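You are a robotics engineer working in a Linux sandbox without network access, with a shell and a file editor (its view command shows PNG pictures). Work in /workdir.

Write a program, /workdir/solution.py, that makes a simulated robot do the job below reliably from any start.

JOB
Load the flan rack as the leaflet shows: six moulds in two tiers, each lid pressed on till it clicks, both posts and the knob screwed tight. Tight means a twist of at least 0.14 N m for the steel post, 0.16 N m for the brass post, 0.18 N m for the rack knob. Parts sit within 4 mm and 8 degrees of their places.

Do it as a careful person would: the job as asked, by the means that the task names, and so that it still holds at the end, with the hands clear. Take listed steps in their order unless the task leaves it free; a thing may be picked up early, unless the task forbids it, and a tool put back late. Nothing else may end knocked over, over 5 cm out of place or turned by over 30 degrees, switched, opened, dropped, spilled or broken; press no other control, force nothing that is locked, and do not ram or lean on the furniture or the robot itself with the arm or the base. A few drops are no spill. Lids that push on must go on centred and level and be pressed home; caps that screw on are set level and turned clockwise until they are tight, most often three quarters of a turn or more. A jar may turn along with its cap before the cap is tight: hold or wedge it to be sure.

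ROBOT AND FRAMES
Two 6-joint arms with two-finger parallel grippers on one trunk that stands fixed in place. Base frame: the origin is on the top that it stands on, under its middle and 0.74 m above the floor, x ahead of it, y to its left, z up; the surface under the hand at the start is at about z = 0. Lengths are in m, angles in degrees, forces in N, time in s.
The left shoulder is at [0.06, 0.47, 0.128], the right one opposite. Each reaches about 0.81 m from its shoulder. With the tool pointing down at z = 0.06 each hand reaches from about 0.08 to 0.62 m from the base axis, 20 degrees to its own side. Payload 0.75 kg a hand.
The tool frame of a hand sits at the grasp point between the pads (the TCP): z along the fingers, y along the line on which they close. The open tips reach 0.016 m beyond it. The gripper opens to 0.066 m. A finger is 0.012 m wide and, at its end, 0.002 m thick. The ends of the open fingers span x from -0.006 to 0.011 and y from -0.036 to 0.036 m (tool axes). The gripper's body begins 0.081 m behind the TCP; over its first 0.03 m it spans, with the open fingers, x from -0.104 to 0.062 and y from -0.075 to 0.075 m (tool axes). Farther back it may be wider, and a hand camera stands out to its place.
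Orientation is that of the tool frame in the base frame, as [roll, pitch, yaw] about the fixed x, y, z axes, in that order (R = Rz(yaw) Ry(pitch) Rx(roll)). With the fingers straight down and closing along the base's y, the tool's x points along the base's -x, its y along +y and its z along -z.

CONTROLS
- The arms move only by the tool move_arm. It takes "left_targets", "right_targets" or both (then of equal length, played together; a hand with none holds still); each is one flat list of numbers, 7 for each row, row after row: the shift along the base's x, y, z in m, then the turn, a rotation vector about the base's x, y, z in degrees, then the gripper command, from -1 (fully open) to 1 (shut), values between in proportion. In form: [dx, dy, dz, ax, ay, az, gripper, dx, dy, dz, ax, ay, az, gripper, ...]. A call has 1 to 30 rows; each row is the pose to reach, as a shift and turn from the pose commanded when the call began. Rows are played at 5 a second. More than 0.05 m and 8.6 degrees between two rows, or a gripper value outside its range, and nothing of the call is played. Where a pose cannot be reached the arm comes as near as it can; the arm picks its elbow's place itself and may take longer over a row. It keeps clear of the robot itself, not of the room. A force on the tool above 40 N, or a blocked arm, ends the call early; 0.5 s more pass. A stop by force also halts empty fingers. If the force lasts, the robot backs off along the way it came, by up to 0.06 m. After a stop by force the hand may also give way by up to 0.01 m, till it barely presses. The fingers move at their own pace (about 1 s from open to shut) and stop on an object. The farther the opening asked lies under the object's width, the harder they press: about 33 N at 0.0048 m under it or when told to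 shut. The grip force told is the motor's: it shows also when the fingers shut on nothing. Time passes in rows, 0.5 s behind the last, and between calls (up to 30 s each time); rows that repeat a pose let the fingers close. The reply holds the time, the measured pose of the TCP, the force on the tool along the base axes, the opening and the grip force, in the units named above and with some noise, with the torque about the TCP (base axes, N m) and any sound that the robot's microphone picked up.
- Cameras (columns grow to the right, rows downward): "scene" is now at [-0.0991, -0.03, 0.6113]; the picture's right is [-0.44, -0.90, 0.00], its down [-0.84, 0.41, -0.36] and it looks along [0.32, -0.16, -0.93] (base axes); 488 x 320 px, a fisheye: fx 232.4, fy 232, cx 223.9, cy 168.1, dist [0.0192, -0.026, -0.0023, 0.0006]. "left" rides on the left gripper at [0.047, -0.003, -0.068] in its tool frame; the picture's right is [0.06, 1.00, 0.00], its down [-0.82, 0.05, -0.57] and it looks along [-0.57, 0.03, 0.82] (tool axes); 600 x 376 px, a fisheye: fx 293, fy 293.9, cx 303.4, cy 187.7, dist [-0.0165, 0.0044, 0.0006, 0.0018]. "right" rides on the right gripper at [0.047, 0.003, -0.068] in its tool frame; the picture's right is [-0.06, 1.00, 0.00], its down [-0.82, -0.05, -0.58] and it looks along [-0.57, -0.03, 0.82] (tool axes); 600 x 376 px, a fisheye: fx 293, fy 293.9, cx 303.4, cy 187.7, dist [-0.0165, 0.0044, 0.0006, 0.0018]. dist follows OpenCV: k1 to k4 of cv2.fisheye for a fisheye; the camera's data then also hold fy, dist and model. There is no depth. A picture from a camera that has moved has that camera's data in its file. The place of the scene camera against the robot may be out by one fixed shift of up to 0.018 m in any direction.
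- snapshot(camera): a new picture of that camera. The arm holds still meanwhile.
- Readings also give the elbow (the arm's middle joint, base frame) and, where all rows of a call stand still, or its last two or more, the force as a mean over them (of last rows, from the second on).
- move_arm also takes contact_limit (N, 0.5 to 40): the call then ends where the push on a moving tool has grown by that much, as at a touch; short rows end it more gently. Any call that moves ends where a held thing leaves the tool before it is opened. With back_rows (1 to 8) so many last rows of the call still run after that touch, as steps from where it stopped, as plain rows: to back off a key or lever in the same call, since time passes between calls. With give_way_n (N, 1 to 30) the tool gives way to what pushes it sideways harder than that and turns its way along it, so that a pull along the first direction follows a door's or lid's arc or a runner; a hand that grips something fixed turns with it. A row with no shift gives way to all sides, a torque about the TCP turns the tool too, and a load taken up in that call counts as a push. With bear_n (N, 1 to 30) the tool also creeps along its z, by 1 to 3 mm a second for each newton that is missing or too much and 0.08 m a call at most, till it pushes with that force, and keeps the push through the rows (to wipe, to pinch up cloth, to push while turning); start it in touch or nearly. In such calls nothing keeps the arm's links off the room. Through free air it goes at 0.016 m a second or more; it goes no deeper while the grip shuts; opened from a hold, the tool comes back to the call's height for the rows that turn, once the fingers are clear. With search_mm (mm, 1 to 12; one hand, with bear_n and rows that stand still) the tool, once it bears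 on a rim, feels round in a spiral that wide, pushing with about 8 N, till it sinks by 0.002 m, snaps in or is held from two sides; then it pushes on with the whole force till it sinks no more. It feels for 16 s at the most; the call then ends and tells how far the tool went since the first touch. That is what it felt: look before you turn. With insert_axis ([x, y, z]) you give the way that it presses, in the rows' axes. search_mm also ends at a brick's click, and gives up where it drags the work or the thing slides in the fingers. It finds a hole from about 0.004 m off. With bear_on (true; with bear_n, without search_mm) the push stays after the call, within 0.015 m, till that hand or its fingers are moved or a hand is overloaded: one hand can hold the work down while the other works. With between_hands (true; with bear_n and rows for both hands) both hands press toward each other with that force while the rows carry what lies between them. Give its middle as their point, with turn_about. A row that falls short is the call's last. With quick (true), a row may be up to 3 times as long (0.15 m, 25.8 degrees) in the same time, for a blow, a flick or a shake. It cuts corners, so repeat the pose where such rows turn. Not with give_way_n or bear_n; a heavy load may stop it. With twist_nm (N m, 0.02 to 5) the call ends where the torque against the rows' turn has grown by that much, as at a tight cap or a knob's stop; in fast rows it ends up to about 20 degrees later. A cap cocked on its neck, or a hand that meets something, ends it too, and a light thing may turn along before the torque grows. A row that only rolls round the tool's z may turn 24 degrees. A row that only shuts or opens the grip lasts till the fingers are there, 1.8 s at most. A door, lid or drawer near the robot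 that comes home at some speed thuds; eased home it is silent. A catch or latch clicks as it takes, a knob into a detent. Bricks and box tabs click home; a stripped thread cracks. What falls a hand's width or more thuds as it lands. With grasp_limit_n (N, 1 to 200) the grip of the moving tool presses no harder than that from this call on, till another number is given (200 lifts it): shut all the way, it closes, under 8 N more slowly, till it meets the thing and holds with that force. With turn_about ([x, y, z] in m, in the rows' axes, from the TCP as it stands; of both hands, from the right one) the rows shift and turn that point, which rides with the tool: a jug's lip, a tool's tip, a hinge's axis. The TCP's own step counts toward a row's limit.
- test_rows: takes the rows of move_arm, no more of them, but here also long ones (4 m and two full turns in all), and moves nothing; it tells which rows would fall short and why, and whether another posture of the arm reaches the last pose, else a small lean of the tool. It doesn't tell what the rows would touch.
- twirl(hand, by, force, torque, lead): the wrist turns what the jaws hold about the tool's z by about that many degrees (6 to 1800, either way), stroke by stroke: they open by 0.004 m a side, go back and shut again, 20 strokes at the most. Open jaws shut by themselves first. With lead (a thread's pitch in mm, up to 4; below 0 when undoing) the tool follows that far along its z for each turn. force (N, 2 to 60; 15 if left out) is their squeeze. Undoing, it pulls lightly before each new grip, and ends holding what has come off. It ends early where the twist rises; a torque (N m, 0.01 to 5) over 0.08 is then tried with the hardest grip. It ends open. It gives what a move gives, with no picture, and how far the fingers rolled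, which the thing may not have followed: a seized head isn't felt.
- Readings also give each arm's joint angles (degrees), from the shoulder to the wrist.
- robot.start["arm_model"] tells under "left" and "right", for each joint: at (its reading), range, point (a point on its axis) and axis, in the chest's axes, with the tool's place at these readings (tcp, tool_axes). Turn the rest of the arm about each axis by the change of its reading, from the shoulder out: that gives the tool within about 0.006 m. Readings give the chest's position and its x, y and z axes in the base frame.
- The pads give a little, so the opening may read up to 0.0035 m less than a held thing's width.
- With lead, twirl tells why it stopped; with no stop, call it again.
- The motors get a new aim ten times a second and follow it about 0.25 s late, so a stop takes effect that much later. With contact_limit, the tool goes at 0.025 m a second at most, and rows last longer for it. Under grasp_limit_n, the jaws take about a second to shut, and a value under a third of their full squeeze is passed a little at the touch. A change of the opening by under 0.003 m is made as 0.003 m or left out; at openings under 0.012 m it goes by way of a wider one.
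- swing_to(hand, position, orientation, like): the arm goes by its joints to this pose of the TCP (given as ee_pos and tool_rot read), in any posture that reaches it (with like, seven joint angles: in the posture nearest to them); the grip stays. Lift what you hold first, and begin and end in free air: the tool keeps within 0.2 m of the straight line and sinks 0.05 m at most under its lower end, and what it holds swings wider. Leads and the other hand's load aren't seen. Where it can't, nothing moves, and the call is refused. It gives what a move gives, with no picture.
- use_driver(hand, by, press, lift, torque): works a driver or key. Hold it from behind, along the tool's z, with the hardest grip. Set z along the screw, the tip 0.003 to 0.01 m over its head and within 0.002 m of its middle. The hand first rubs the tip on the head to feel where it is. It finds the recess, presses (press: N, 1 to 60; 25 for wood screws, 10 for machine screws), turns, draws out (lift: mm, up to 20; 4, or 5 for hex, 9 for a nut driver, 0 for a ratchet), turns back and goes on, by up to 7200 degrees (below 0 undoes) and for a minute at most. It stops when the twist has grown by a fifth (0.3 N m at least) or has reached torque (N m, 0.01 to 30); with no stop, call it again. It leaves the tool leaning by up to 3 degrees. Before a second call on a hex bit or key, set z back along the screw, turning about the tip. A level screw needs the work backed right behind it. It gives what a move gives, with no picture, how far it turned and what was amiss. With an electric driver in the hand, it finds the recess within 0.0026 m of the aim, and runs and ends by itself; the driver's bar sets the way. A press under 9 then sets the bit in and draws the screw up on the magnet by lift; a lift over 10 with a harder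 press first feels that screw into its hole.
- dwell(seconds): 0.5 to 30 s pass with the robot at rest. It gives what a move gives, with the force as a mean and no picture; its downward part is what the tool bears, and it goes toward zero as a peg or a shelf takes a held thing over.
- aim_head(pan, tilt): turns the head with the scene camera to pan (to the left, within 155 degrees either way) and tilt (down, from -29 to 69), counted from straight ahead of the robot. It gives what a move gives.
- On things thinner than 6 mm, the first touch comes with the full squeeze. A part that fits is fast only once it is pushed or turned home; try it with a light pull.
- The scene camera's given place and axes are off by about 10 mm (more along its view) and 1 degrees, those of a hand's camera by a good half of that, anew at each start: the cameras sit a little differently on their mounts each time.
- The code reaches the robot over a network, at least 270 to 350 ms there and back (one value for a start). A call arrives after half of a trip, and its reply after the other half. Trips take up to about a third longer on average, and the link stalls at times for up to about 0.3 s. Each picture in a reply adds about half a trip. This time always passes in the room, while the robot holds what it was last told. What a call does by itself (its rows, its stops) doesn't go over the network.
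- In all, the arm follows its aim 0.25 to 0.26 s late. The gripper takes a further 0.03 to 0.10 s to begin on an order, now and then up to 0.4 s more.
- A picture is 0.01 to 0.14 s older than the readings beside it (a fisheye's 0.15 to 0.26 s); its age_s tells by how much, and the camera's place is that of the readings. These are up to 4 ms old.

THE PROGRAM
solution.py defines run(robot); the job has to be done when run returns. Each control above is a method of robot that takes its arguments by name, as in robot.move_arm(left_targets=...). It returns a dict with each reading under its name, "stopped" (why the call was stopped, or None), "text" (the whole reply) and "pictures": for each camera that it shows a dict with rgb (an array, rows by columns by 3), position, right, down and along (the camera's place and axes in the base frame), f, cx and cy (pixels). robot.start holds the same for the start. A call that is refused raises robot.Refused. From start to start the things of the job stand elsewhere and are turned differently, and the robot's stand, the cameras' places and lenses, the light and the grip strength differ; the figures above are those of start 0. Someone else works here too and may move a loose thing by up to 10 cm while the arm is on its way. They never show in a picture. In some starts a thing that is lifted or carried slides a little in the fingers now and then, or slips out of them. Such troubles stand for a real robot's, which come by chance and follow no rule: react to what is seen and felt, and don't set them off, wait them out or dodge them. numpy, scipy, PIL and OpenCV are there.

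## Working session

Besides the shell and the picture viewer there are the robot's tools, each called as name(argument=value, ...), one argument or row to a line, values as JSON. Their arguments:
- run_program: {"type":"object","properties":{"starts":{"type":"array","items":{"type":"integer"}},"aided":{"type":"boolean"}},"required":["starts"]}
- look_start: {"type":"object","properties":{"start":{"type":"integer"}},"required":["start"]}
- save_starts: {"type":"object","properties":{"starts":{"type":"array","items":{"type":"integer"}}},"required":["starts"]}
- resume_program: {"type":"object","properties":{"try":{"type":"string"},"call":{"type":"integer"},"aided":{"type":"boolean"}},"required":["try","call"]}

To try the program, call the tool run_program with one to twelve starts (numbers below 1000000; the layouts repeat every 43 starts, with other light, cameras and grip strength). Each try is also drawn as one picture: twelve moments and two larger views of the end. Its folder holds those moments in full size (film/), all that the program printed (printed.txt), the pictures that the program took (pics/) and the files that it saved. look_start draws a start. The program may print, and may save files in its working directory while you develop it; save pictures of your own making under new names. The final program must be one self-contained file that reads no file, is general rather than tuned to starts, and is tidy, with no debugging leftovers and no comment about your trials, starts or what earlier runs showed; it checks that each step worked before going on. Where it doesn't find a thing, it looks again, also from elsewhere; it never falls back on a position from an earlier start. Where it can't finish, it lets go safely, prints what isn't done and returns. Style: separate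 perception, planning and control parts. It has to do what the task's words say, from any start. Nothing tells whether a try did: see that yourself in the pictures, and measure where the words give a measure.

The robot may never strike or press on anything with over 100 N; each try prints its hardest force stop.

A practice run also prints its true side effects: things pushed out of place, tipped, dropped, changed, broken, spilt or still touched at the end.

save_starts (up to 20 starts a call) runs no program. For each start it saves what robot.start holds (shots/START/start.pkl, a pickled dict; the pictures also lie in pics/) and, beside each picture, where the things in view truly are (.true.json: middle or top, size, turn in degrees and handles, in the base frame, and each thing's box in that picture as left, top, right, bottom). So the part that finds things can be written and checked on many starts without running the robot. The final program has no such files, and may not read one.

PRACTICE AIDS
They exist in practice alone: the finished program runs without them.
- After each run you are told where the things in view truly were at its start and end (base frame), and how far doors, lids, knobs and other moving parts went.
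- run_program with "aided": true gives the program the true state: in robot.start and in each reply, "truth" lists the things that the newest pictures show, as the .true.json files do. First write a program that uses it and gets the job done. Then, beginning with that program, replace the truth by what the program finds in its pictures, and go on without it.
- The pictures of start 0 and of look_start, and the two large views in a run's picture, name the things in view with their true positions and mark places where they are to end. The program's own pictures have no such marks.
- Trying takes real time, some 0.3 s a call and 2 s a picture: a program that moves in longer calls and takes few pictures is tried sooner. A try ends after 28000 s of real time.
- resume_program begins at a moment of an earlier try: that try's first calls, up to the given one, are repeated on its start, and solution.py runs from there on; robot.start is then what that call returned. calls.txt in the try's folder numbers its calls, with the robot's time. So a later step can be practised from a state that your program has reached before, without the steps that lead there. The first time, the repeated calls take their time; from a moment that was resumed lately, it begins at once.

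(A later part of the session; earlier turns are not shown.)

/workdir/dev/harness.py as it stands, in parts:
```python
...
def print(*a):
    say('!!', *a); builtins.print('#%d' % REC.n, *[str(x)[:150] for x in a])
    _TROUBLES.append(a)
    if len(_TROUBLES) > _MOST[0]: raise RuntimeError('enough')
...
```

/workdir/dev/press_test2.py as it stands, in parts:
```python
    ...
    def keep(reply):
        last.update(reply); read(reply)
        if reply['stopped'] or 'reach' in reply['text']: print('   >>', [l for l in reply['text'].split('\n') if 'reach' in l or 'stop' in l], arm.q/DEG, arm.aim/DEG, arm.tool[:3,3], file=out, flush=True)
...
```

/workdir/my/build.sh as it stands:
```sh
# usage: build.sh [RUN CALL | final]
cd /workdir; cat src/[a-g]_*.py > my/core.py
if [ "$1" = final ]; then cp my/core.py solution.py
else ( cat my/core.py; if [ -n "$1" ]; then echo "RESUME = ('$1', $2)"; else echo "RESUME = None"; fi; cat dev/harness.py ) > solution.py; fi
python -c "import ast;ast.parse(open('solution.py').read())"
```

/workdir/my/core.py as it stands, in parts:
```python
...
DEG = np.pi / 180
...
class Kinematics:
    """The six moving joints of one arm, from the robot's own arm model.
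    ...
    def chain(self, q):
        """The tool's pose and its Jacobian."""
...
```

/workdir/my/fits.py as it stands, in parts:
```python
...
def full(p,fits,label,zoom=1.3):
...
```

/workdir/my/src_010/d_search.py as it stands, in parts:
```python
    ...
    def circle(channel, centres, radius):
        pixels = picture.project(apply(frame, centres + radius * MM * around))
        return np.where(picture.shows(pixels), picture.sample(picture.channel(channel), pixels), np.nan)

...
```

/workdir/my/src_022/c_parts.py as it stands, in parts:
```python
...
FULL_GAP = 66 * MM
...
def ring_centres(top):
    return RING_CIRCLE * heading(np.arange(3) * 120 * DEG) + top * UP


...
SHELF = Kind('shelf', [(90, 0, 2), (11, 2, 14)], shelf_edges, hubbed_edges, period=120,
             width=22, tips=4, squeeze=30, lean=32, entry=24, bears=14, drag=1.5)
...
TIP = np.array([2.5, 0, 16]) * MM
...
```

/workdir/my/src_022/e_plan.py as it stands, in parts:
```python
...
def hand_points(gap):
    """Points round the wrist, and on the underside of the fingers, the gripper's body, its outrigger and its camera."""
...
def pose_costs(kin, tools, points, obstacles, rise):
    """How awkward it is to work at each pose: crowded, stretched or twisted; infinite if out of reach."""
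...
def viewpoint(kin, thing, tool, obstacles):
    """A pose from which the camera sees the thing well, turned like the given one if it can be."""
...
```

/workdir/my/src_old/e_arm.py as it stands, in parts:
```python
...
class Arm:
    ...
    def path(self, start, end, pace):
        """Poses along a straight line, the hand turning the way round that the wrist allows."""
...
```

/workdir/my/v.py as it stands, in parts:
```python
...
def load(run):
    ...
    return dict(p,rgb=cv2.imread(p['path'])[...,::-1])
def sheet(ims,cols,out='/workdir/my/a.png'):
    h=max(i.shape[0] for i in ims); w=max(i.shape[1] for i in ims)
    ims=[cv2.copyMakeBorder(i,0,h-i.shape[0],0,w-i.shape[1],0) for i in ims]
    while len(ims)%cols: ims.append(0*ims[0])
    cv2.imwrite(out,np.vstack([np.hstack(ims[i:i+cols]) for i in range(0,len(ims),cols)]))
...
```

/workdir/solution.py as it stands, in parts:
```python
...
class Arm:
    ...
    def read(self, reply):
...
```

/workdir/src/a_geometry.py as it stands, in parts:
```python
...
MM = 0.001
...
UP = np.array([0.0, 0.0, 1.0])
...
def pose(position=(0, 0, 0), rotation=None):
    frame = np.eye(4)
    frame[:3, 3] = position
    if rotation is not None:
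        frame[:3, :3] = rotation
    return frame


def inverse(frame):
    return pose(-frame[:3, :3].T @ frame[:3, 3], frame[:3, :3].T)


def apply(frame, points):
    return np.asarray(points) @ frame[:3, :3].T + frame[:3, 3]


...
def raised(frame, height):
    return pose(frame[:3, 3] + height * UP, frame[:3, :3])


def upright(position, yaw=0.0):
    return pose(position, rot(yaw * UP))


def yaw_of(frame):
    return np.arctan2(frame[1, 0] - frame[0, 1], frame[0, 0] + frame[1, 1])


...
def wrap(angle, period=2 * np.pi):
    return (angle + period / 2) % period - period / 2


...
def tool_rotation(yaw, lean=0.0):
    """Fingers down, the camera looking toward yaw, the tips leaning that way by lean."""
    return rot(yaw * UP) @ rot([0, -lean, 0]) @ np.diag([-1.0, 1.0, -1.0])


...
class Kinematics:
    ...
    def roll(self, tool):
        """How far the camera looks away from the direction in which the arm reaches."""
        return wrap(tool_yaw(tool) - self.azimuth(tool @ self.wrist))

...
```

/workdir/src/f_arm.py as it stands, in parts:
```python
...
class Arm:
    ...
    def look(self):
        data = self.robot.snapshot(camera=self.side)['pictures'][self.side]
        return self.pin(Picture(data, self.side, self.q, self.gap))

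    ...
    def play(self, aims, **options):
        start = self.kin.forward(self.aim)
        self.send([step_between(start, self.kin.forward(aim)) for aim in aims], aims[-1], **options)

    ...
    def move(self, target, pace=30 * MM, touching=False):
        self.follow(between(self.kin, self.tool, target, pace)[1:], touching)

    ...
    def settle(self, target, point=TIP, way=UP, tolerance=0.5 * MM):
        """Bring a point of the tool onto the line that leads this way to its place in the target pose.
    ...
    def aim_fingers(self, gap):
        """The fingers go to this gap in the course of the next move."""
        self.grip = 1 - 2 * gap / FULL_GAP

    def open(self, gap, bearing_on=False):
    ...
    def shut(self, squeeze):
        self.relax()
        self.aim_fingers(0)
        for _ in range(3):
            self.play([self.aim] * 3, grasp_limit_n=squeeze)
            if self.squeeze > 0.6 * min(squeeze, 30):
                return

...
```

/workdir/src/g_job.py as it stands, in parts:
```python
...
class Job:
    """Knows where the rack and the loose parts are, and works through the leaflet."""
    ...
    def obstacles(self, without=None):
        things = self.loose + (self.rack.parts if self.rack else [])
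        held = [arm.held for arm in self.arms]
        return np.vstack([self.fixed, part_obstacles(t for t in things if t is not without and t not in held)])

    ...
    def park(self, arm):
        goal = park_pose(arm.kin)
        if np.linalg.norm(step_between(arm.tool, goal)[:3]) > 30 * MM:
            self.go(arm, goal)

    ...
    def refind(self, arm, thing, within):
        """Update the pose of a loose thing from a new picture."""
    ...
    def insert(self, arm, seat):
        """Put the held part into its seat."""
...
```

```bash
cd /workdir; cat my/raw.py; python - <<'E'
import pickle
f=open('runs/022_start17/log.pkl','rb'); L=[]
while True:
    try: L.append(pickle.load(f))
    except Exception: break
C=[x for x in L if x['kind']=='call' and x.get('r')]
import collections
keys=collections.Counter(k for c in C for k in c['r'])
print(keys)
for c in C:
    if 'mean' in c['r']['text']:
        print(c['n'],c['r']['text']); break
E
```

```text
import sys; sys.path.insert(0,'/workdir/my')
from v import load
import numpy as np
np.set_printoptions(precision=1,suppress=True,linewidth=200,sign=' ')
run,a,b=sys.argv[1],int(sys.argv[2]),int(sys.argv[3]); L,C=load(run)
for n in range(a,b+1):
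    c=C[n]; r=c.get('r') or {}
    if c['name']=='snapshot': print(n,'snap'); continue
    s='left' if 'left_targets' in c['kw'] or c['kw'].get('hand')=='left' else 'right'
    rows=np.reshape(c['kw'].get(s+'_targets',[0]*7),(-1,7))
    print(n,len(rows),'rows',rows[-1,:3]*1e3,rows[-1,3:6],'pos',np.array(r[s+'_ee_pos'])*1e3,'rot',np.array(r[s+'_tool_rot']),'F',np.array(r[s+'_contact_force']),'T',r[s+'_wrist_torque'],'gap %.1f'%(r[s+'_finger_gap']*1e3),r.get('heard') or '')
Counter({'stopped': 1075, 'text': 1075, 'truth': 1075, 'pictures': 1075, 't': 934, 'left_ee_pos': 934, 'left_tool_rot': 934, 'left_contact_force': 934, 'left_wrist_torque': 934, 'left_finger_gap': 934, 'left_grip_force': 934, 'left_joint angles': 934, 'left_elbow': 934, 'right_ee_pos': 934, 'right_tool_rot': 934, 'right_contact_force': 934, 'right_wrist_torque': 934, 'right_finger_gap': 934, 'right_grip_force': 934, 'right_joint angles': 934, 'right_elbow': 934, 'chest position': 934, 'chest axes': 934, 'head pan, tilt': 934, "right joints allow a turn about the tool's z of": 757, 'left_mean force': 184, 'right_mean force': 184, "left joints allow a turn about the tool's z of": 175, 'taken': 141, 'heard': 6})
3 t: 4.8
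left_ee_pos: [0.3967, 0.4709, 0.2923]
left_tool_rot: [-179.9, -1.0, 179.9]
left_contact_force: [2.0, -0.3, -1.1]
left_mean force: [1.54, -0.04, -0.54]
left_wrist_torque: [-0.03, -0.09, 0.0]
left_finger_gap: 0.0661
left_grip_force: 0.0
left_joint angles: [-0.2, -2.5, 0.0, 80.6, 0.1, 102.9, -0.3]
left_elbow: [0.1071, 0.4699, 0.4302]
right_ee_pos: [0.2203, -0.3708, 0.2417]
right_tool_rot: [179.6, 0.4, -179.9]
right_contact_force: [4.5, 0.2, 4.5]
right_mean force: [4.97, 0.51, 4.1]
right_wrist_torque: [-0.03, 0.11, 0.06]
right_finger_gap: 0.0661
right_grip_force: 0.0
right_joint angles: [31.6, -32.7, 0.0, 117.2, 0.2, 95.0, 31.4]
right_elbow: [-0.0361, -0.529, 0.413]
right joints allow a turn about the tool's z of: [140.0, -200.0]
chest position: [0.0001, -0.0001, 0.1279]
chest axes: [[1.0, 0.0, 0.0], [0.0, 1.0, 0.0], [0.0, 0.0, 1.0]]
head pan, tilt: [-14.2, 68.8]
```

```bash
cd /workdir && cat > my/lag.py <<'E'
import sys; sys.path.insert(0,'/workdir/my')
from v import load
import numpy as np
from scipy.spatial.transform import Rotation as Ro
np.set_printoptions(precision=2,suppress=True,linewidth=220)
def seqs(run):
    L,C=load(run); out=[]; cur=[]
    for n in sorted(C):
        c=C[n]; r=c.get('r') or {}
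        ok=False
        if c['name']=='move_arm' and r:
            s='left' if 'left_targets' in c['kw'] else 'right'
            rows=np.reshape(c['kw'][s+'_targets'],(-1,7))
            if np.abs(rows[:,:3]).max()==0 and np.linalg.norm(rows[-1,3:6])>0.5 and rows[-1,6]>.99:
                R=Ro.from_euler('xyz',r[s+'_tool_rot'],degrees=True).as_matrix()
                cmd=rows[-1,3:6]@R[:,2]
                cur.append((n,cmd,r[s+'_joint angles'][6],-np.array(r[s+'_wrist_torque'])@R[:,2],r[s+'_tool_rot'][2],r[s+'_joint angles'][4])); ok=True
        if not ok and cur: out.append(np.array(cur)); cur=[]
    return out
if __name__=='__main__':
    for a in seqs(sys.argv[1]):
        sp=np.sign((a[1,2]-a[0,2])*a[1,1]) if len(a)>1 else 1
        lag=np.cumsum(a[:,1])-sp*a[:,2]; lag-=lag[0]
        print(int(a[0,0]),'cmd',a[:,1].round(0)); print('    lag',lag); print('    tw ',a[:,3])
E
python my/lag.py 022_start17
```

```text
308 cmd [60. 60. 60. 60. 60. 24.]
    lag [ 0.   -0.12 -0.34 -0.17 -0.31 -0.51]
    tw  [0.16 0.11 0.1  0.17 0.18 0.16]
324 cmd [60. 60. 60. 60. 60. 23.]
    lag [ 0.   -0.11  0.08 -0.24 -0.18 -0.11]
    tw  [0.17 0.1  0.12 0.19 0.14 0.16]
344 cmd [60. 60. 60. 60. 60. 24.]
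    lag [0.   0.26 0.12 0.09 0.07 0.  ]
    tw  [0.11 0.15 0.15 0.15 0.12 0.11]
361 cmd [20. 20. 20. 20. 20. 20. 20. 20. 20. 20. 20. 20. 20. 20. 20.  4.  4.  4.  1.  4.]
    lag [ 0.   -0.31 -0.31 -0.12 -0.23 -0.33 -0.44 -0.05 -0.06 -0.17 -0.27 -0.38  0.01  0.    0.19 -0.01 -0.01 -0.11  0.19  0.19]
    tw  [0.14 0.12 0.12 0.19 0.15 0.08 0.16 0.13 0.15 0.12 0.17 0.16 0.14 0.14 0.26 0.28 0.32 0.35 0.33 0.36]
389 cmd [10.  4.  4.  4.  4.  1.  1.]
    lag [ 0.   -0.1  -0.5  -0.    0.09 -0.41 -0.01]
    tw  [0.33 0.31 0.25 0.27 0.36 0.35 0.32]
507 cmd [60. 60. 60. 60. 60. 23.]
    lag [ 0.    0.18  0.06 -0.06  0.2  -0.05]
    tw  [0.1  0.14 0.07 0.12 0.13 0.15]
528 cmd [20. 20. 20. 20. 20. 20. 20. 20. 20. 20. 20. 20. 20. 20. 20. 20.  3.]
    lag [ 0.   -0.21 -0.12 -0.04 -0.05  0.04 -0.18  0.11  0.09 -0.22 -0.04  0.05 -0.06 -0.37 -0.19 -0.7  -0.61]
    tw  [0.09 0.12 0.1  0.13 0.09 0.12 0.1  0.12 0.11 0.15 0.12 0.14 0.16 0.1  0.12 0.13 0.12]
560 cmd [20. 20. 20. 20. 20. 20. 20. 20. 20. 20. 20. 20. 20. 20. 20. 20.  3.]
    lag [ 0.   -0.21 -0.32 -0.04 -0.05 -0.27 -0.29 -0.21 -0.32 -0.54 -0.55 -0.47 -0.28 -0.59 -0.3  -0.21 -0.45]
    tw  [0.16 0.12 0.17 0.17 0.14 0.12 0.14 0.16 0.08 0.14 0.13 0.12 0.09 0.11 0.1  0.13 0.13]
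587 cmd [20. 20. 20. 20. 20. 20. 20. 20. 20. 20. 20. 20. 20. 20. 20. 20.  4.]
    lag [ 0.   -0.01 -0.01 -0.32 -0.02 -0.03  0.16  0.05 -0.05 -0.36 -0.37 -0.27 -0.08  0.01  0.11  0.2   0.2 ]
    tw  [0.15 0.12 0.14 0.11 0.12 0.15 0.12 0.1  0.1  0.1  0.17 0.12 0.17 0.11 0.11 0.23 0.31]
615 cmd [10.  4.  4.  4.  4.  1.  4.]
    lag [ 0.   -0.2  -0.3  -0.2  -0.3  -0.1  -0.21]
    tw  [0.31 0.24 0.25 0.29 0.35 0.31 0.29]
633 cmd [10.  4.  4.  4.  4.  1.]
    lag [ 0.   -0.   -0.1   0.1  -0.21 -0.11]
    tw  [0.32 0.29 0.25 0.33 0.35 0.35]
939 cmd [60. 60. 60. 60. 60. 23.]
    lag [ 0.    0.07 -0.36  0.02 -0.11 -0.35]
    tw  [0.16 0.13 0.17 0.12 0.1  0.13]
960 cmd [60. 60. 60. 60. 60. 24.]
    lag [ 0.   -0.1   0.49  0.19  0.17  0.29]
    tw  [0.13 0.14 0.13 0.14 0.12 0.14]
980 cmd [60. 60. 60. 60. 60. 23.]
    lag [ 0.   -0.13  0.14 -0.28 -0.41 -0.41]
    tw  [0.14 0.14 0.12 0.13 0.16 0.13]
995 cmd [60. 60. 60. 60. 60. 24.]
    lag [ 0.    0.07 -0.15 -0.18 -0.01 -0.21]
    tw  [0.11 0.13 0.1  0.13 0.13 0.16]
1015 cmd [60. 60. 60. 60. 60. 24.]
    lag [0.   0.28 0.36 0.24 0.52 0.01]
    tw  [0.15 0.12 0.17 0.12 0.13 0.14]
1032 cmd [20. 20. 20. 20. 20. 20. 20. 20. 20. 20. 20. 20. 20. 20. 20. 20.  4.]
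    lag [ 0.    0.09 -0.12 -0.03 -0.14 -0.05 -0.06 -0.17 -0.09  0.   -0.11 -0.32 -0.23 -0.14  0.05 -0.16 -0.24]
    tw  [0.13 0.12 0.13 0.15 0.15 0.14 0.12 0.13 0.14 0.13 0.14 0.13 0.16 0.13 0.14 0.15 0.18]
1062 cmd [20. 20. 20. 20.  4.  1.  4.  4.  1.]
    lag [ 0.   -0.01  0.19  0.48  0.18  0.28  0.38  0.38  0.38]
    tw  [0.12 0.13 0.15 0.3  0.4  0.31 0.31 0.39 0.35]
```

```bash
cd /workdir && sh my/build.sh && cat > my/fric.py <<'E'
import sys; sys.path.insert(0,'/workdir/my')
from v import load
from core import *
np.set_printoptions(precision=3,suppress=True,linewidth=220)
def data(run):
    L,C=load(run); st=next(x['r'] for x in L if x['kind']=='start')
    K={s:Kinematics(st['arm_model'][s],np.array(st['chest position'])) for s in ('left','right')}
    last={}; out=[]
    for n in sorted(C):
        c=C[n]; r=c.get('r') or {}
        if c['name']!='move_arm' or not r: continue
        s='left' if 'left_targets' in c['kw'] else 'right'
        q=np.array(r[s+'_joint angles'])[Kinematics.JOINTS]*DEG
        tool,J=K[s].chain(q)
        F=np.array(r.get(s+'_mean force',r[s+'_contact_force'])); tau=J.T@np.r_[F,r[s+'_wrist_torque']]
        if s in last:
            k=K[s]
            # horizontal levers of elbow, wrist and tcp about each pitch axis
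            out.append(np.r_[s=='left',n,q,q-last[s],tau,J[2],tool[2,3],r[s+'_finger_gap'],tool[2,2],np.hypot(*((tool@k.wrist)[:2]-k.shoulder[:2])),np.hypot(*(np.array(r[s+'_elbow'])[:2]-k.shoulder[:2]))*np.sign(q[1]+0.2)])
        last[s]=q
    return np.array(out)
if __name__=='__main__':
  for run in sys.argv[1:]:
    D=data(run)
    for side in (0,1):
        d=D[(D[:,0]==side)&(D[:,27]>0.03)]
        for j in (1,2):
            m=np.abs(d[:,8+j])>1*DEG
            e=d[m]; sg=np.sign(e[:,8+j]); tau=e[:,14+j]
            lever=e[:,29] if j==1 else e[:,29]-e[:,30]
            A=np.c_[np.ones(len(e)),lever,sg,sg*lever]
            w=np.ones(len(e))
            for _ in range(10):
                x=np.linalg.lstsq(A*w[:,None],tau*w,rcond=None)[0]; res=tau-A@x; w=1/np.sqrt(1+(res/0.2)**2)**2
            print(run,side,'joint',j,len(e),'bias',x[:2],'friction',x[2:],'mad',np.median(np.abs(res)).round(2),'lever',lever.min().round(2),lever.max().round(2))
E
python my/fric.py 022_start17 022_start4 022_start10 022_start19
```

```text
022_start17 0 joint 1 88 bias [-0.825  2.478] friction [-0.639  2.485] mad 0.43 lever 0.15 0.54
022_start17 0 joint 2 97 bias [ 1.979 -5.48 ] friction [  0.953 -10.669] mad 0.88 lever 0.22 0.3
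022_start17 1 joint 1 75 bias [-1.055  2.994] friction [-1.166  3.12 ] mad 0.76 lever 0.15 0.57
022_start17 1 joint 2 76 bias [-1.942  8.407] friction [-1.185 -1.377] mad 0.94 lever 0.23 0.3
022_start4 0 joint 1 138 bias [-0.592  1.125] friction [-0.106 -0.198] mad 0.92 lever 0.15 0.57
022_start4 0 joint 2 143 bias [  4.257 -14.238] friction [-4.29   9.846] mad 0.92 lever 0.22 0.3
022_start4 1 joint 1 71 bias [-0.193  1.772] friction [-0.099  0.474] mad 0.45 lever 0.15 0.57
022_start4 1 joint 2 70 bias [-1.755  7.925] friction [  2.261 -13.185] mad 0.85 lever 0.23 0.3
022_start10 0 joint 1 107 bias [-0.93   2.436] friction [ 0.227 -2.211] mad 0.87 lever 0.15 0.53
022_start10 0 joint 2 103 bias [-0.288  1.138] friction [ 0.984 -8.463] mad 0.73 lever 0.22 0.3
022_start10 1 joint 1 72 bias [-1.124  3.247] friction [-1.144  3.456] mad 0.58 lever 0.15 0.58
022_start10 1 joint 2 74 bias [-3.651 14.769] friction [  3.775 -19.385] mad 0.85 lever 0.23 0.3
022_start19 0 joint 1 122 bias [-0.876  2.209] friction [-0.036 -1.583] mad 0.76 lever 0.15 0.53
022_start19 0 joint 2 106 bias [0.122 0.047] friction [ 0.162 -4.335] mad 0.88 lever 0.22 0.3
022_start19 1 joint 1 86 bias [0.201 0.03 ] friction [0.11  0.733] mad 0.7 lever 0.15 0.58
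022_start19 1 joint 2 88 bias [-1.882  7.416] friction [  4.255 -21.905] mad 0.95 lever 0.23 0.3
```

```bash
cd /workdir && cat > my/fric2.py <<'E'
from fric import *
tiles=[]
for run in sys.argv[1:]:
    D=data(run); row=[]
    for j,sc in ((1,40),(2,40),(4,300),(0,100)):
        im=np.full((330,380,3),255,np.uint8)
        for k in np.arange(-4,4.1,1): cv2.line(im,(0,int(165-k*40)),(380,int(165-k*40)),(200,200,200) if k else (0,0,0),1)
        d=D[D[:,27]>0.03]
        for e in d:
            x=e[29]/.6 if j in(1,0) else (e[29]-e[30])/.35 if j==2 else 0.5+e[24]/.3
            cv2.circle(im,(int(x*370),int(165-e[14+j]*sc)),2,(0,0,255) if e[0] else (255,0,0),-1)
        cv2.putText(im,'%s j%d grid %.2f'%(run,j,40/sc),(5,15),0,.45,(0,0,0)); row.append(im)
    tiles.append(np.hstack(row))
cv2.imwrite('my/a.png',np.vstack(tiles))
E
cd my && sed -i 's#^from v import load#from v import load#' fric.py && cd .. && PYTHONPATH=my python my/fric2.py 022_start17 022_start4 022_start10
```

```text
Traceback (most recent call last):
  File "/workdir/my/fric2.py", line 1, in <module>
    from fric import *
  File "/workdir/my/fric.py", line 2, in <module>
    from v import load
  File "/workdir/my/v.py", line 2, in <module>
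    import os,sys,pickle,cv2,numpy as np
ModuleNotFoundError: No module named 'cv2'
```

View /workdir/my/a.png

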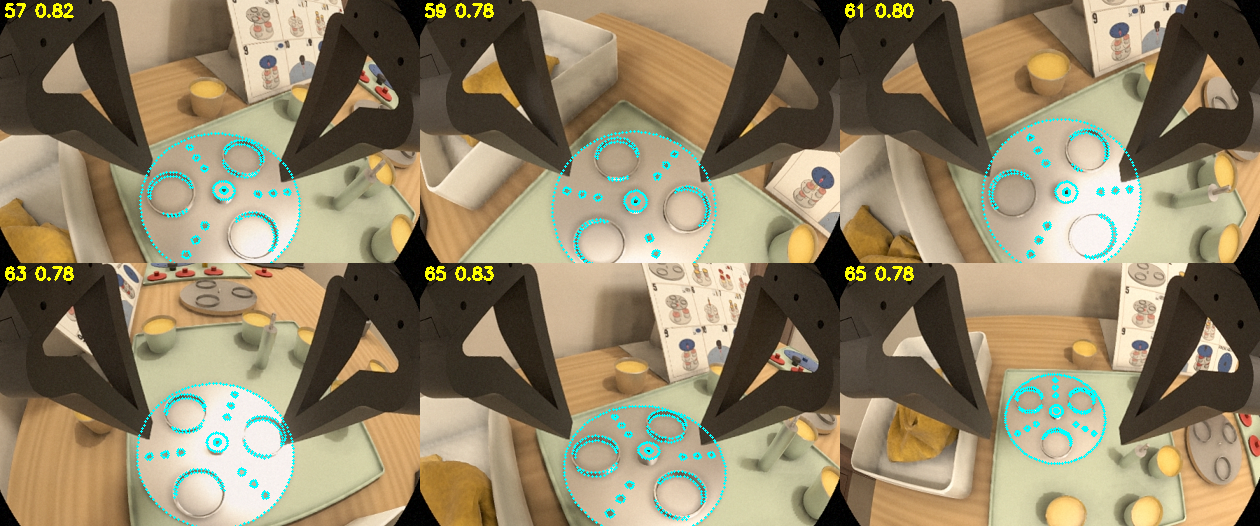

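```bash
cd /workdir && python my/fric2.py 022_start17 022_start4 022_start10
```

```text
(no output)
```

View /workdir/my/a.png

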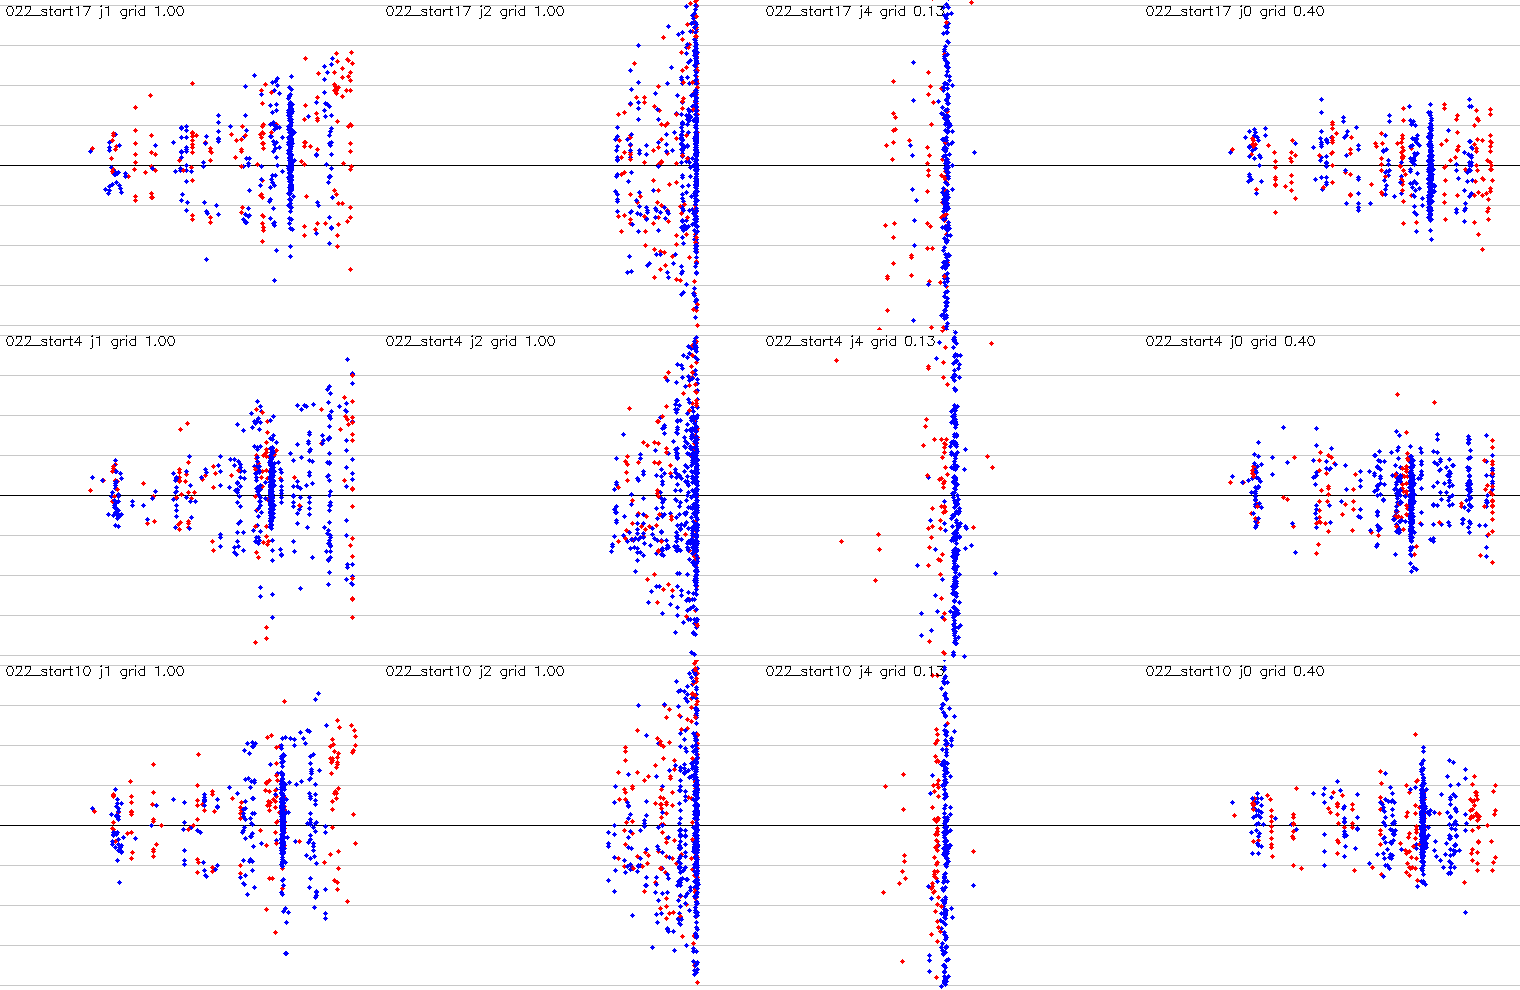

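```bash
cd /workdir && cat my/build.sh; sed -n 120,175p dev/harness.py; cat dev/e_fine.py; sed -n 140,260p src/c_parts.py
```

```text
# usage: build.sh [RUN CALL | final]
cd /workdir; cat src/[a-g]_*.py > my/core.py
if [ "$1" = final ]; then cp my/core.py solution.py
else ( cat my/core.py; if [ -n "$1" ]; then echo "RESUME = ('$1', $2)"; else echo "RESUME = None"; fi; cat dev/harness.py ) > solution.py; fi
python -c "import ast;ast.parse(open('solution.py').read())"
                arms=[{k: v for k, v in a.__dict__.items() if k not in ('kin', 'held', 'robot')} for a in job.arms])
def _restore(job, d):
    things = [Thing(t['kind'], t['pose']) for t in d['things']]
    for t, x in zip(things, d['things']): t.__dict__.update(x)
    job.loose, parts = things[:d['nloose']], things[d['nloose']:]
    job.rack = Rack(parts[0]); job.rack.parts, job.rack.level = parts, d['level']
    job.ground = Ground.__new__(Ground); job.ground.__dict__.update(d['ground']); job.__dict__.update(d['rest'])
    for a, x in zip(job.arms, d['arms']): a.__dict__.update(x)
    job.slack = next((a for a in job.arms if a.side == d['slack']), None)
def _step(s):
    say('=== t %.0f cpu %.0f' % (REC.t, time.process_time()), s.undone()[0], len(s.undone()))
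    if s.rack:
        import gzip
        with gzip.open('state_%d.pkl' % REC.n, 'wb') as f: _P(f).dump(_plain(s))
_after(Job, 'step', None, _step)
_after(Job, 'preview', lambda s, r, move, seat: say('  preview seat shift', step_between(seat, s.rack.seat(move.thing.kind))[:3] / MM))
_after(Job, 'sink', lambda s, r, arm, kind, tool: say('  lowered', step_between(tool, arm.tool)[:3] / MM, arm.sounds, _rel(arm, kind)))
_after(Job, 'on_stud', lambda s, r, arm, seat: say('  on stud', r, (inverse(s.rack.base.pose @ seat) @ arm.tool @ arm.hold)[:3, 3] / MM, _true_text(s, Thing(arm.held.kind, arm.tool @ arm.hold))))
_after(Arm, 'swivel', lambda s, r, p, a: say('  swivel', a / DEG, 'foot moved', (apply(s.tool, p) - s.__dict__.pop('_f0')) / MM), lambda s, p, a: setattr(s, '_f0', apply(s.tool, p)))
_after(Job, 'press_home', lambda s, r, arm: say('  pressed', _rel(arm, LID)))
_after(Arm, 'wind', lambda s, r, *a: say('   wound', np.array(r) * 100, 'idle', np.mean(s.idle_twists)))
def _rel(arm, kind):
    if kind is not LID: return str()
    p = apply(arm.tool, TIP); near = lambda name: min([t for t in REC.truth if t['name'] == name], key=lambda t: np.hypot(*(np.array(t['centre']) - p)[:2]) + abs(t['foot_top_z'][1] - p[2]), default=None)
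    a, b = near('mould lid'), near('flan mould')
    return 'lid-mould %s z %.0f tilt %s/%s' % ((np.array(a['centre']) - b['centre'])[:2] / MM, (a['foot_top_z'][0] - b['foot_top_z'][0]) / MM, a['tilt'], b['tilt']) if a and b else str()
_after(Job, 'choose', lambda s, r, kind, target: say('  choose', _move_text(r[0]), 'spot', None if r[1] is None else r[1][:2, 3] / MM, 'seat', target[:3, 3] / MM))
_after(Job, 'take', lambda s, r, *a: say('  took', _move_text(r), _true_text(s, r.thing)))
_after(Job, 'release', None, lambda s, arm, thing: say('  release: foot', (arm.tool @ arm.hold)[:3, 3] / MM, 'tilt %.1f' % (tilt_of(arm.tool @ arm.hold) / DEG), 'q', arm.q / DEG, _true_text(s, thing)))
_after(Job, 'lay_down', lambda s, r, arm: say('  laid down', [(t['name'], t['tilt']) for t in REC.truth if t['tilt'] > 5]))
_after(Job, 'refind', lambda s, r, arm, thing, w: tilt_of(thing.pose) > DEG and say('  refound', thing.extent[0] / MM, 'axis', thing.pose[:3, 2] * 100, 'q', arm.q / DEG, _true_text(s, thing)))
_after(Job, 'inspect', lambda s, r, move, seat: say('  placed', _true_text(s, move.thing)))
_after(Job, 'regrip', lambda s, r, arm, thing, h, sq: say('   regrip h', r / MM, 'N', sq, _true_text(s, thing), '| plate', _true_text(s, [p for p in s.rack.parts if p.kind.period][-1])))
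_after(Job, 'note_stock', lambda s, r, p: (say('  stock', '; '.join('%s %s' % (t.kind.name, (t.position / MM).round()) for t in s.loose), 'base', s.rack.base.position / MM, yaw_of(s.rack.base.pose) / DEG, 'offsets', *[a.offsets / DEG for a in s.arms]), note('stock', n=REC.n, ground=s.ground.__dict__, loose=[(t.kind.name, t.pose) for t in s.loose])))
np.set_printoptions(precision=1, suppress=True, linewidth=200, sign=' ')
_job = run
def run(robot):
    global REC, LOGF, TRACE
    cv2.setNumThreads(1)
    LOGF, TRACE = open('log.pkl', 'wb'), open('trace.txt', 'w')
    start = None
    if RESUME:
        start = pickle.load(open('/workdir/runs/%s/log.pkl' % RESUME[0], 'rb'))['r']
    REC = Recorder(robot, (), start)
    if RESUME:
        import gzip
        REC.n = RESUME[1]; init = Job.__init__
        def resumed(job, robot):
            init(job, robot); _restore(job, _U(gzip.open('/workdir/runs/%s/state_%d.pkl' % RESUME)).load())
        Job.__init__ = resumed
    try: _job(REC)
    except Exception: say(traceback.format_exc()); builtins.print(traceback.format_exc()[-600:])
    finally:
        say('end t %.0f cpu %.0f' % (REC.t, time.process_time())); LOGF.close(); TRACE.close()

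import pickle
def run(robot):
    out=[]; rng=np.random.default_rng(1)
    arm=Arm(robot,'right'); arm.relax(); E=np.eye(6)*DEG
    arm.move(pose([.25,-.2,.3],tool_rotation(.9))); arm.move(pose([.3,-.1,.2],tool_rotation(.9)))
    def do(tag,aims):
        a0,q0=arm.aim.copy(),arm.q.copy(); arm.play(aims); out.append((tag,a0,q0,np.array(aims),arm.q.copy(),arm.sag(arm.q),arm.tool.copy()))
    arm.relax()
    for joints,back in(([3,4],1.0),([3,4],0.6),([0,2],1.3)):
        J=E[joints].sum(0); base=arm.aim.copy()
        for prof in([0],[.5,0],[.5,.2,.05,0]):
            for k in range(6):
                a=base+J*rng.uniform(-.25,.25)
                do(('back',tuple(joints),back,len(prof)),[a-back*J]*2+[a-back*J*f for f in prof]+[a])
        arm.play([base]*2)
    for joints in([3,4],):
        J=E[joints].sum(0)
        for k in range(20):
            arm.relax(); s=rng.uniform(.1,.7)*(-1)**k
            do(('step',tuple(joints),s,1),[arm.aim+s*J]*2)
    for k in range(8):
        arm.relax(); n=(2,4)[k//4]
        do(('down',(1,),0,n),[arm.aim+E[1]*(.6+1.2*f) for f in np.arange(1,n+1)/n]+[arm.aim+E[1]*1.8])
        arm.relax()
        do(('up',(1,),0,2),[arm.aim-E[1]*1.8]*2)
    pickle.dump(out,open('fine.pkl','wb'))
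    in N m at which it is tight, if it is screwed on; drag is how far it is turned along when
    the part on it is tightened. If it can fall over, it then lies tilted by prone and shows its
    sections (radius and height at the bottom, and at the top).
    """

    def __init__(self, name, solids, edges, held_edges=None, period=0, width=0, tips=0, squeeze=0, lean=0,
                 entry=0, rest=0, bears=0, twist=0, drag=0, prone=0, sections=()):
        self.name, self.squeeze, self.twist = name, squeeze, twist
        self.edges, self.held_edges = edges, held_edges or edges
        self.side_edges = partial(side_edges, np.reshape(sections, (-1, 2, 2)) * MM)
        self.solids = [tuple(size * MM for size in solid) for solid in solids]
        self.width, self.tips, self.entry, self.rest, self.bears = np.array([width, tips, entry, rest, bears]) * MM
        self.period, self.lean, self.drag, self.prone = np.array([period, lean, drag, prone]) * DEG
        self.radius, self.height = max(solid[0] for solid in self.solids), self.solids[-1][2]
        self.opening = min(self.width + 18 * MM, FULL_GAP)
        self.clear = self.height - self.tips + 8 * MM

    def outline(self, frame):
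        """The edges that show of it in this pose, however it is turned about its own axis."""
        return self.side_edges if lies(frame) else self.held_edges if self.period else self.edges


RINGED = Kind('ringed plate', [(90, 0, 2)], ringed_edges, period=120)
BASE = Kind('base', [(90, 0, 14), (3, 14, 26)], base_edges, period=120, bears=14)
SHELF = Kind('shelf', [(90, 0, 2), (11, 2, 14)], shelf_edges, hubbed_edges, period=120,
             width=22, tips=4, squeeze=30, lean=32, entry=24, bears=14, drag=1.5)
COVER = Kind('cover', [(90, 0, 2), (11, 2, 14)], cover_edges, hubbed_edges, period=30,
             width=22, tips=4, squeeze=30, lean=32, entry=24, bears=14, drag=10)
MOULD = Kind('mould', [(24, 0, 20), (27, 20, 42)], mould_edges, close_mould_edges,
             width=51, tips=22, squeeze=15, lean=16, entry=7, bears=36.8,
             prone=84, sections=[(22, 0, 26.6, 42)])
LID = Kind('lid', [(30, 0, 7), (8.7, 7, 21)], lid_edges, close_lid_edges,
           width=16, tips=9.5, squeeze=25, lean=16, entry=5, rest=2)
STEEL = Kind('steel post', [(9.5, 0, 68), (3, 68, 92)], partial(post_edges, 9.17 * MM, STEEL_BODY),
             width=19, tips=48, squeeze=40, lean=12, entry=12, rest=4.5, bears=68, twist=0.14,
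             prone=90, sections=[(9.3, 0, 9.3, 68), (3, 68, 3, 92)])
BRASS = Kind('brass post', [(9.5, 0, 57), (3, 57, 81)], partial(post_edges, 9.28 * MM, BRASS_BODY),
             width=19, tips=36, squeeze=40, lean=12, entry=10, rest=4, bears=57, twist=0.16,
             prone=90, sections=[(9.3, 0, 9.3, 57), (3, 57, 3, 81)])
KNOB = Kind('knob', [(11, 0, 15), (16.7, 15, 27)], knob_edges,
            width=33, tips=13, squeeze=20, lean=16, entry=10, rest=6.3, twist=0.18,
            prone=70, sections=[(11, 0, 11, 13), (16.6, 15, 16.4, 25)])
STOCK = {COVER: 1, SHELF: 1, MOULD: 6, LID: 6, BRASS: 1, KNOB: 1, STEEL: 1}


class Thing:
    """A part, where it was last seen, and its home: the place on the table to which it can go back.

    It is staged once one hand has put it ready for the other.
    """

    def __init__(self, of_kind, at):
        self.kind, self.pose, self.home, self.staged = of_kind, at, at, False

    @property
    def position(self):
        return self.pose[:3, 3]

    @property
    def extent(self):
        """The points under and over its middle that are as low and as high as it reaches."""
        half, tilt = self.kind.height / 2, tilt_of(self.pose)
        return apply(self.pose, half * UP) + np.outer([-1, 1], UP) * (half * np.cos(tilt) + self.kind.radius * np.sin(tilt))

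    @property
    def clear(self):
        """How far over the place where they grip it the fingers pass freely."""
        return self.kind.radius + 22 * MM if lies(self.pose) else self.kind.clear

    def solids(self):
        return [(self.pose,) + solid for solid in self.kind.solids]


class Rack:
    """The base and the parts that have been put on it, in their order."""

    def __init__(self, base):
        self.base, self.parts, self.level = base, [base], base.position[2]

    def level_pose(self):
        return upright([*self.base.position[:2], self.level], yaw_of(self.base.pose))

    def move_to(self, base_pose):
        for part in self.parts[1:]:
            part.pose = base_pose @ inverse(self.base.pose) @ part.pose
        self.base.pose = base_pose

    def bears(self, thing):
        return flat_distance(thing.position, self.base.position) < PLATE_RADIUS

    def tier(self):
        """The uppermost plate and what stands on it, in the base's frame."""
        tier = self.parts[max(k for k, part in enumerate(self.parts) if part.kind.period):]
        return [Thing(part.kind, inverse(self.base.pose) @ part.pose) for part in tier]

    def open_mould(self):
        """The first mould without a lid, while the lids of a tier are put on."""
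        return self.parts[-3]

    def seat(self, kind):
        """Where the next part belongs, in the base's frame. Of the free rings the farthest comes first."""
        tier = self.tier()
        if kind is MOULD:
            rings = [tier[0].pose @ pose(centre) for centre in ring_centres(tier[0].kind.solids[0][2])]
            free = [ring for ring in rings if all(flat_distance(ring[:3, 3], part.position) > 20 * MM for part in tier)]
            return max(free, key=lambda ring: (self.base.pose @ ring)[0, 3])
        under = tier[-3] if kind is LID else tier[0] if kind.twist else next(p for p in tier if p.kind.twist)
        return upright(under.position + under.kind.bears * UP, kind.drag)

    def edges(self, eye):
        """The edges that show of the uppermost tier, in the base's frame."""
        tier, groups = self.tier(), {}
        for part in tier:
            others = solids_of(other for other in tier[1:] if other is not part)
            for edges in part.kind.edges(apply(inverse(part.pose), eye)):
                points, turn = apply(part.pose, edges.points), part.pose[:3, :3].T
                rows = np.hstack([points, edges.along @ turn, edges.outward @ turn])
                groups.setdefault(edges[3:], []).append(rows[~behind(eye, points, others)])
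        return [Edges(*np.split(np.vstack(rows), 3, axis=1), *look) for look, rows in groups.items()]
```

```bash
cd /workdir && ls runs/022_start17 | head -50 | tr '\n' ' '; grep -n "stock" runs/022_start17/trace.txt | cut -c1-600; cat > dev/load_test.py <<'E'


def _swing_test(arm, tag, joint, step, cycles):
    ups, downs = [], []
    def go(way, keep):
        arm.play([arm.aim + np.eye(6)[joint] * way * step * DEG])
        r = REC.last; tool, J = arm.kin.chain(arm.q)
        tau = J.T @ np.r_[r[arm.side + '_contact_force'], r[arm.side + '_wrist_torque']]
        if keep is not None: keep.append(tau[joint])
    for _ in range(2): go(-1, None)
    for _ in range(cycles):
        for _ in range(4): go(1, ups)
        for _ in range(4): go(-1, downs)
    for _ in range(2): go(1, None)
    builtins.print(tag, 'j', joint, 'mean %.4f half %.4f se %.4f gap %.1f' % ((np.mean(ups) + np.mean(downs)) / 2, (np.mean(ups) - np.mean(downs)) / 2, np.sqrt(np.var(ups) + np.var(downs)) / 2 / np.sqrt(len(ups)), arm.gap / MM))
def _work(job):
    arm = job.arms[0]; shelf = next(t for t in job.loose if t.kind is SHELF)
    job.park(job.arms[1])
    up = pose([0.3, 0.33, 0.33], tool_rotation(0)); flat = pose([0.5, 0.33, 0.42], tool_rotation(0, 75 * DEG))
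    def tests(tag, rolls):
        arm.move(up); _swing_test(arm, tag + ' upright', 5, 3, 12)
        arm.move(flat, 15 * MM); _swing_test(arm, tag + ' flat', 5, 3, 12); _swing_test(arm, tag + ' flat', 4, 2, 8); arm.look()
        for r in rolls:
            arm.roll(r * DEG); _swing_test(arm, tag + ' flat rolled %d' % r, 5, 3, 12); arm.roll(-r * DEG)
        arm.move(up, 15 * MM)
    job.go(arm, up); tests('empty', (90, -90))
    plans = []
    for c in ring_centres(0):
        for way in (1, -1):
            yaw = yaw_of(shelf.pose) + np.arctan2(c[1], c[0]) + way * 90 * DEG
            R = tool_rotation(yaw); tool = pose(apply(shelf.pose, c + 2.5 * MM * UP) - R @ TIP, R)
            plans.append((pose_costs(arm.kin, tool[None], hand_points(FULL_GAP), job.obstacles(shelf), 0.05)[0], tool, c, way))
    _, tool, c, way = min(plans, key=lambda p: p[0])
    arm.aim_fingers(FULL_GAP)
    job.go(arm, viewpoint(arm.kin, shelf, tool, job.obstacles())); old = shelf.pose; job.refind(arm, shelf, 30 * MM)
    dy = wrap(yaw_of(shelf.pose) - yaw_of(old), 120 * DEG); shelf.pose = upright(shelf.position, yaw_of(old) + dy)
    tool = shelf.pose @ inverse(old) @ tool
    job.go(arm, raised(tool, 0.025)); arm.move(raised(tool, 0.01), 5 * MM); arm.settle(tool); arm.move(raised(tool, -2 * MM), 3 * MM, touching=True)
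    arm.shut(60); builtins.print('gap', arm.gap); arm.look()
    arm.move(raised(arm.tool, 0.16), 10 * MM); arm.look()
    tests('shelf', ())
    arm.move(raised(tool, 0.16)); arm.move(raised(tool, 0.001), 8 * MM); arm.open(FULL_GAP); arm.move(raised(arm.tool, 0.16))
Job.work = _work
E
```

```text
calls.txt film film.png log.pkl pics printed.txt solution.py state_106.pkl state_131.pkl state_156.pkl state_193.pkl state_220.pkl state_250.pkl state_270.pkl state_292.pkl state_398.pkl state_434.pkl state_490.pkl state_641.pkl state_65.pkl state_670.pkl state_689.pkl state_719.pkl state_742.pkl state_777.pkl state_802.pkl state_831.pkl state_88.pkl state_908.pkl state_925.pkl trace.txt 2:#65   stock cover [ 408. -424.    6.]; shelf [ 412.  284.    6.]; mould [ 234.  338.    6.]; mould [ 388.  100.    6.]; mould [ 466.  108.    6.]; mould [ 302.  100.    6.]; mould [ 236.  162.    6.]; mould [ 152.  226.    0.]; lid [ 388. -240.    6.]; lid [ 302. -240.    6.]; lid [ 472. -242.    6.]; lid [ 234. -390.    6.]; lid [ 234. -480.    6.]; lid [ 144. -192.    0.]; brass post [ 312. -308.    6.]; knob [ 418. -300.    6.]; steel post [ 316.  166.    6.] base [318.5 -75.1   0.3] 51.55 offsets [-1.2  0.2 -0.5  2.7  0.2  0.4] [-1.4  0.   0.   2.9 -0.3  2.4]
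```

```bash
cd /workdir && sh my/build.sh 022_start17 65 && cat dev/load_test.py >> solution.py && python -c "import ast;ast.parse(open('solution.py').read())" && sed -n 60,68p runs/022_start17/calls.txt | cut -c1-150
```

```text
60 133.3 s move_arm
61 133.6 s snapshot
62 138.1 s move_arm
63 138.4 s snapshot
64 143.0 s move_arm
65 143.3 s snapshot
66 166.0 s move_arm
67 166.3 s snapshot
68 170.8 s move_arm
```

resume_program(
  try="022_start17",
  call=65,
  aided=true,
)

```text
start 17: the program ran to its end; ended at 652 s after 479 calls; force stops 0; side effects: none; picture: runs/023_start17/film.png
truly, at the start (base frame, m): flan rack base middle [0.315, -0.076, 0.013], turned -98.0 degrees; flan mould middle [0.233, 0.34, 0.027], turned -90.0 degrees; flan mould middle [0.149, 0.226, 0.021], turned 68.0 degrees; flan mould middle [0.233, 0.16, 0.027], turned -90.0 degrees; flan mould middle [0.298, 0.1, 0.027], turned -90.0 degrees; flan mould middle [0.384, 0.1, 0.027], turned -90.0 degrees; flan mould middle [0.461, 0.108, 0.027], turned -114.0 degrees; rack shelf middle [0.406, 0.282, 0.013], turned -90.0 degrees; rack cover middle [0.406, -0.422, 0.013], turned -90.0 degrees; mould lid middle [0.233, -0.48, 0.017], turned -90.0 degrees; mould lid middle [0.233, -0.39, 0.017], turned -90.0 degrees; mould lid middle [0.142, -0.194, 0.011], turned -89.0 degrees; mould lid middle [0.298, -0.24, 0.017], turned -90.0 degrees; mould lid middle [0.384, -0.24, 0.017], turned -90.0 degrees; mould lid middle [0.468, -0.24, 0.017], turned -90.0 degrees; steel post middle [0.312, 0.168, 0.052], turned -90.0 degrees
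truly, at the end (base frame, m): flan rack base middle [0.315, -0.076, 0.013], turned -98.0 degrees; flan mould middle [0.233, 0.34, 0.027], turned -90.0 degrees; flan mould middle [0.149, 0.226, 0.021], turned 68.0 degrees; flan mould middle [0.233, 0.16, 0.027], turned -90.0 degrees; flan mould middle [0.298, 0.1, 0.027], turned -90.0 degrees; flan mould middle [0.384, 0.1, 0.027], turned -90.0 degrees; flan mould middle [0.461, 0.108, 0.027], turned -114.0 degrees; rack shelf middle [0.406, 0.282, 0.013], turned -90.0 degrees; rack cover middle [0.406, -0.422, 0.013], turned -90.0 degrees; mould lid middle [0.233, -0.48, 0.017], turned -90.0 degrees; mould lid middle [0.233, -0.39, 0.017], turned -90.0 degrees; mould lid middle [0.142, -0.194, 0.011], turned -89.0 degrees; mould lid middle [0.298, -0.24, 0.017], turned -90.0 degrees; mould lid middle [0.384, -0.24, 0.017], turned -90.0 degrees; mould lid middle [0.468, -0.24, 0.017], turned -90.0 degrees; steel post middle [0.312, 0.168, 0.052], turned -90.0 degrees
empty upright j 5 mean 0.0020 half -0.0960 se 0.0021 gap 66.1
empty flat j 5 mean -0.0052 half -0.0949 se 0.0055 gap 66.1
empty flat j 4 mean -0.0288 half -0.1255 se 0.0448 gap 66.1
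empty flat rolled 90 j 5 mean -0.0033 half -0.0772 se 0.0054 gap 66.1
empty flat rolled -90 j 5 mean -0.0021 half -0.0970 se 0.0057 gap 66.1
(picture, 'tool', None), blockers=[x for x in list(a) + list(kw.values()) if isinstance(x, list)], parts=[(t.kind.name, t.pose.copy()) for t in JOB[0].rack.parts])
                                                                                                                                                                                                                                                                                                                                                                                                         ~~~^^^
IndexError: list index out of range
```

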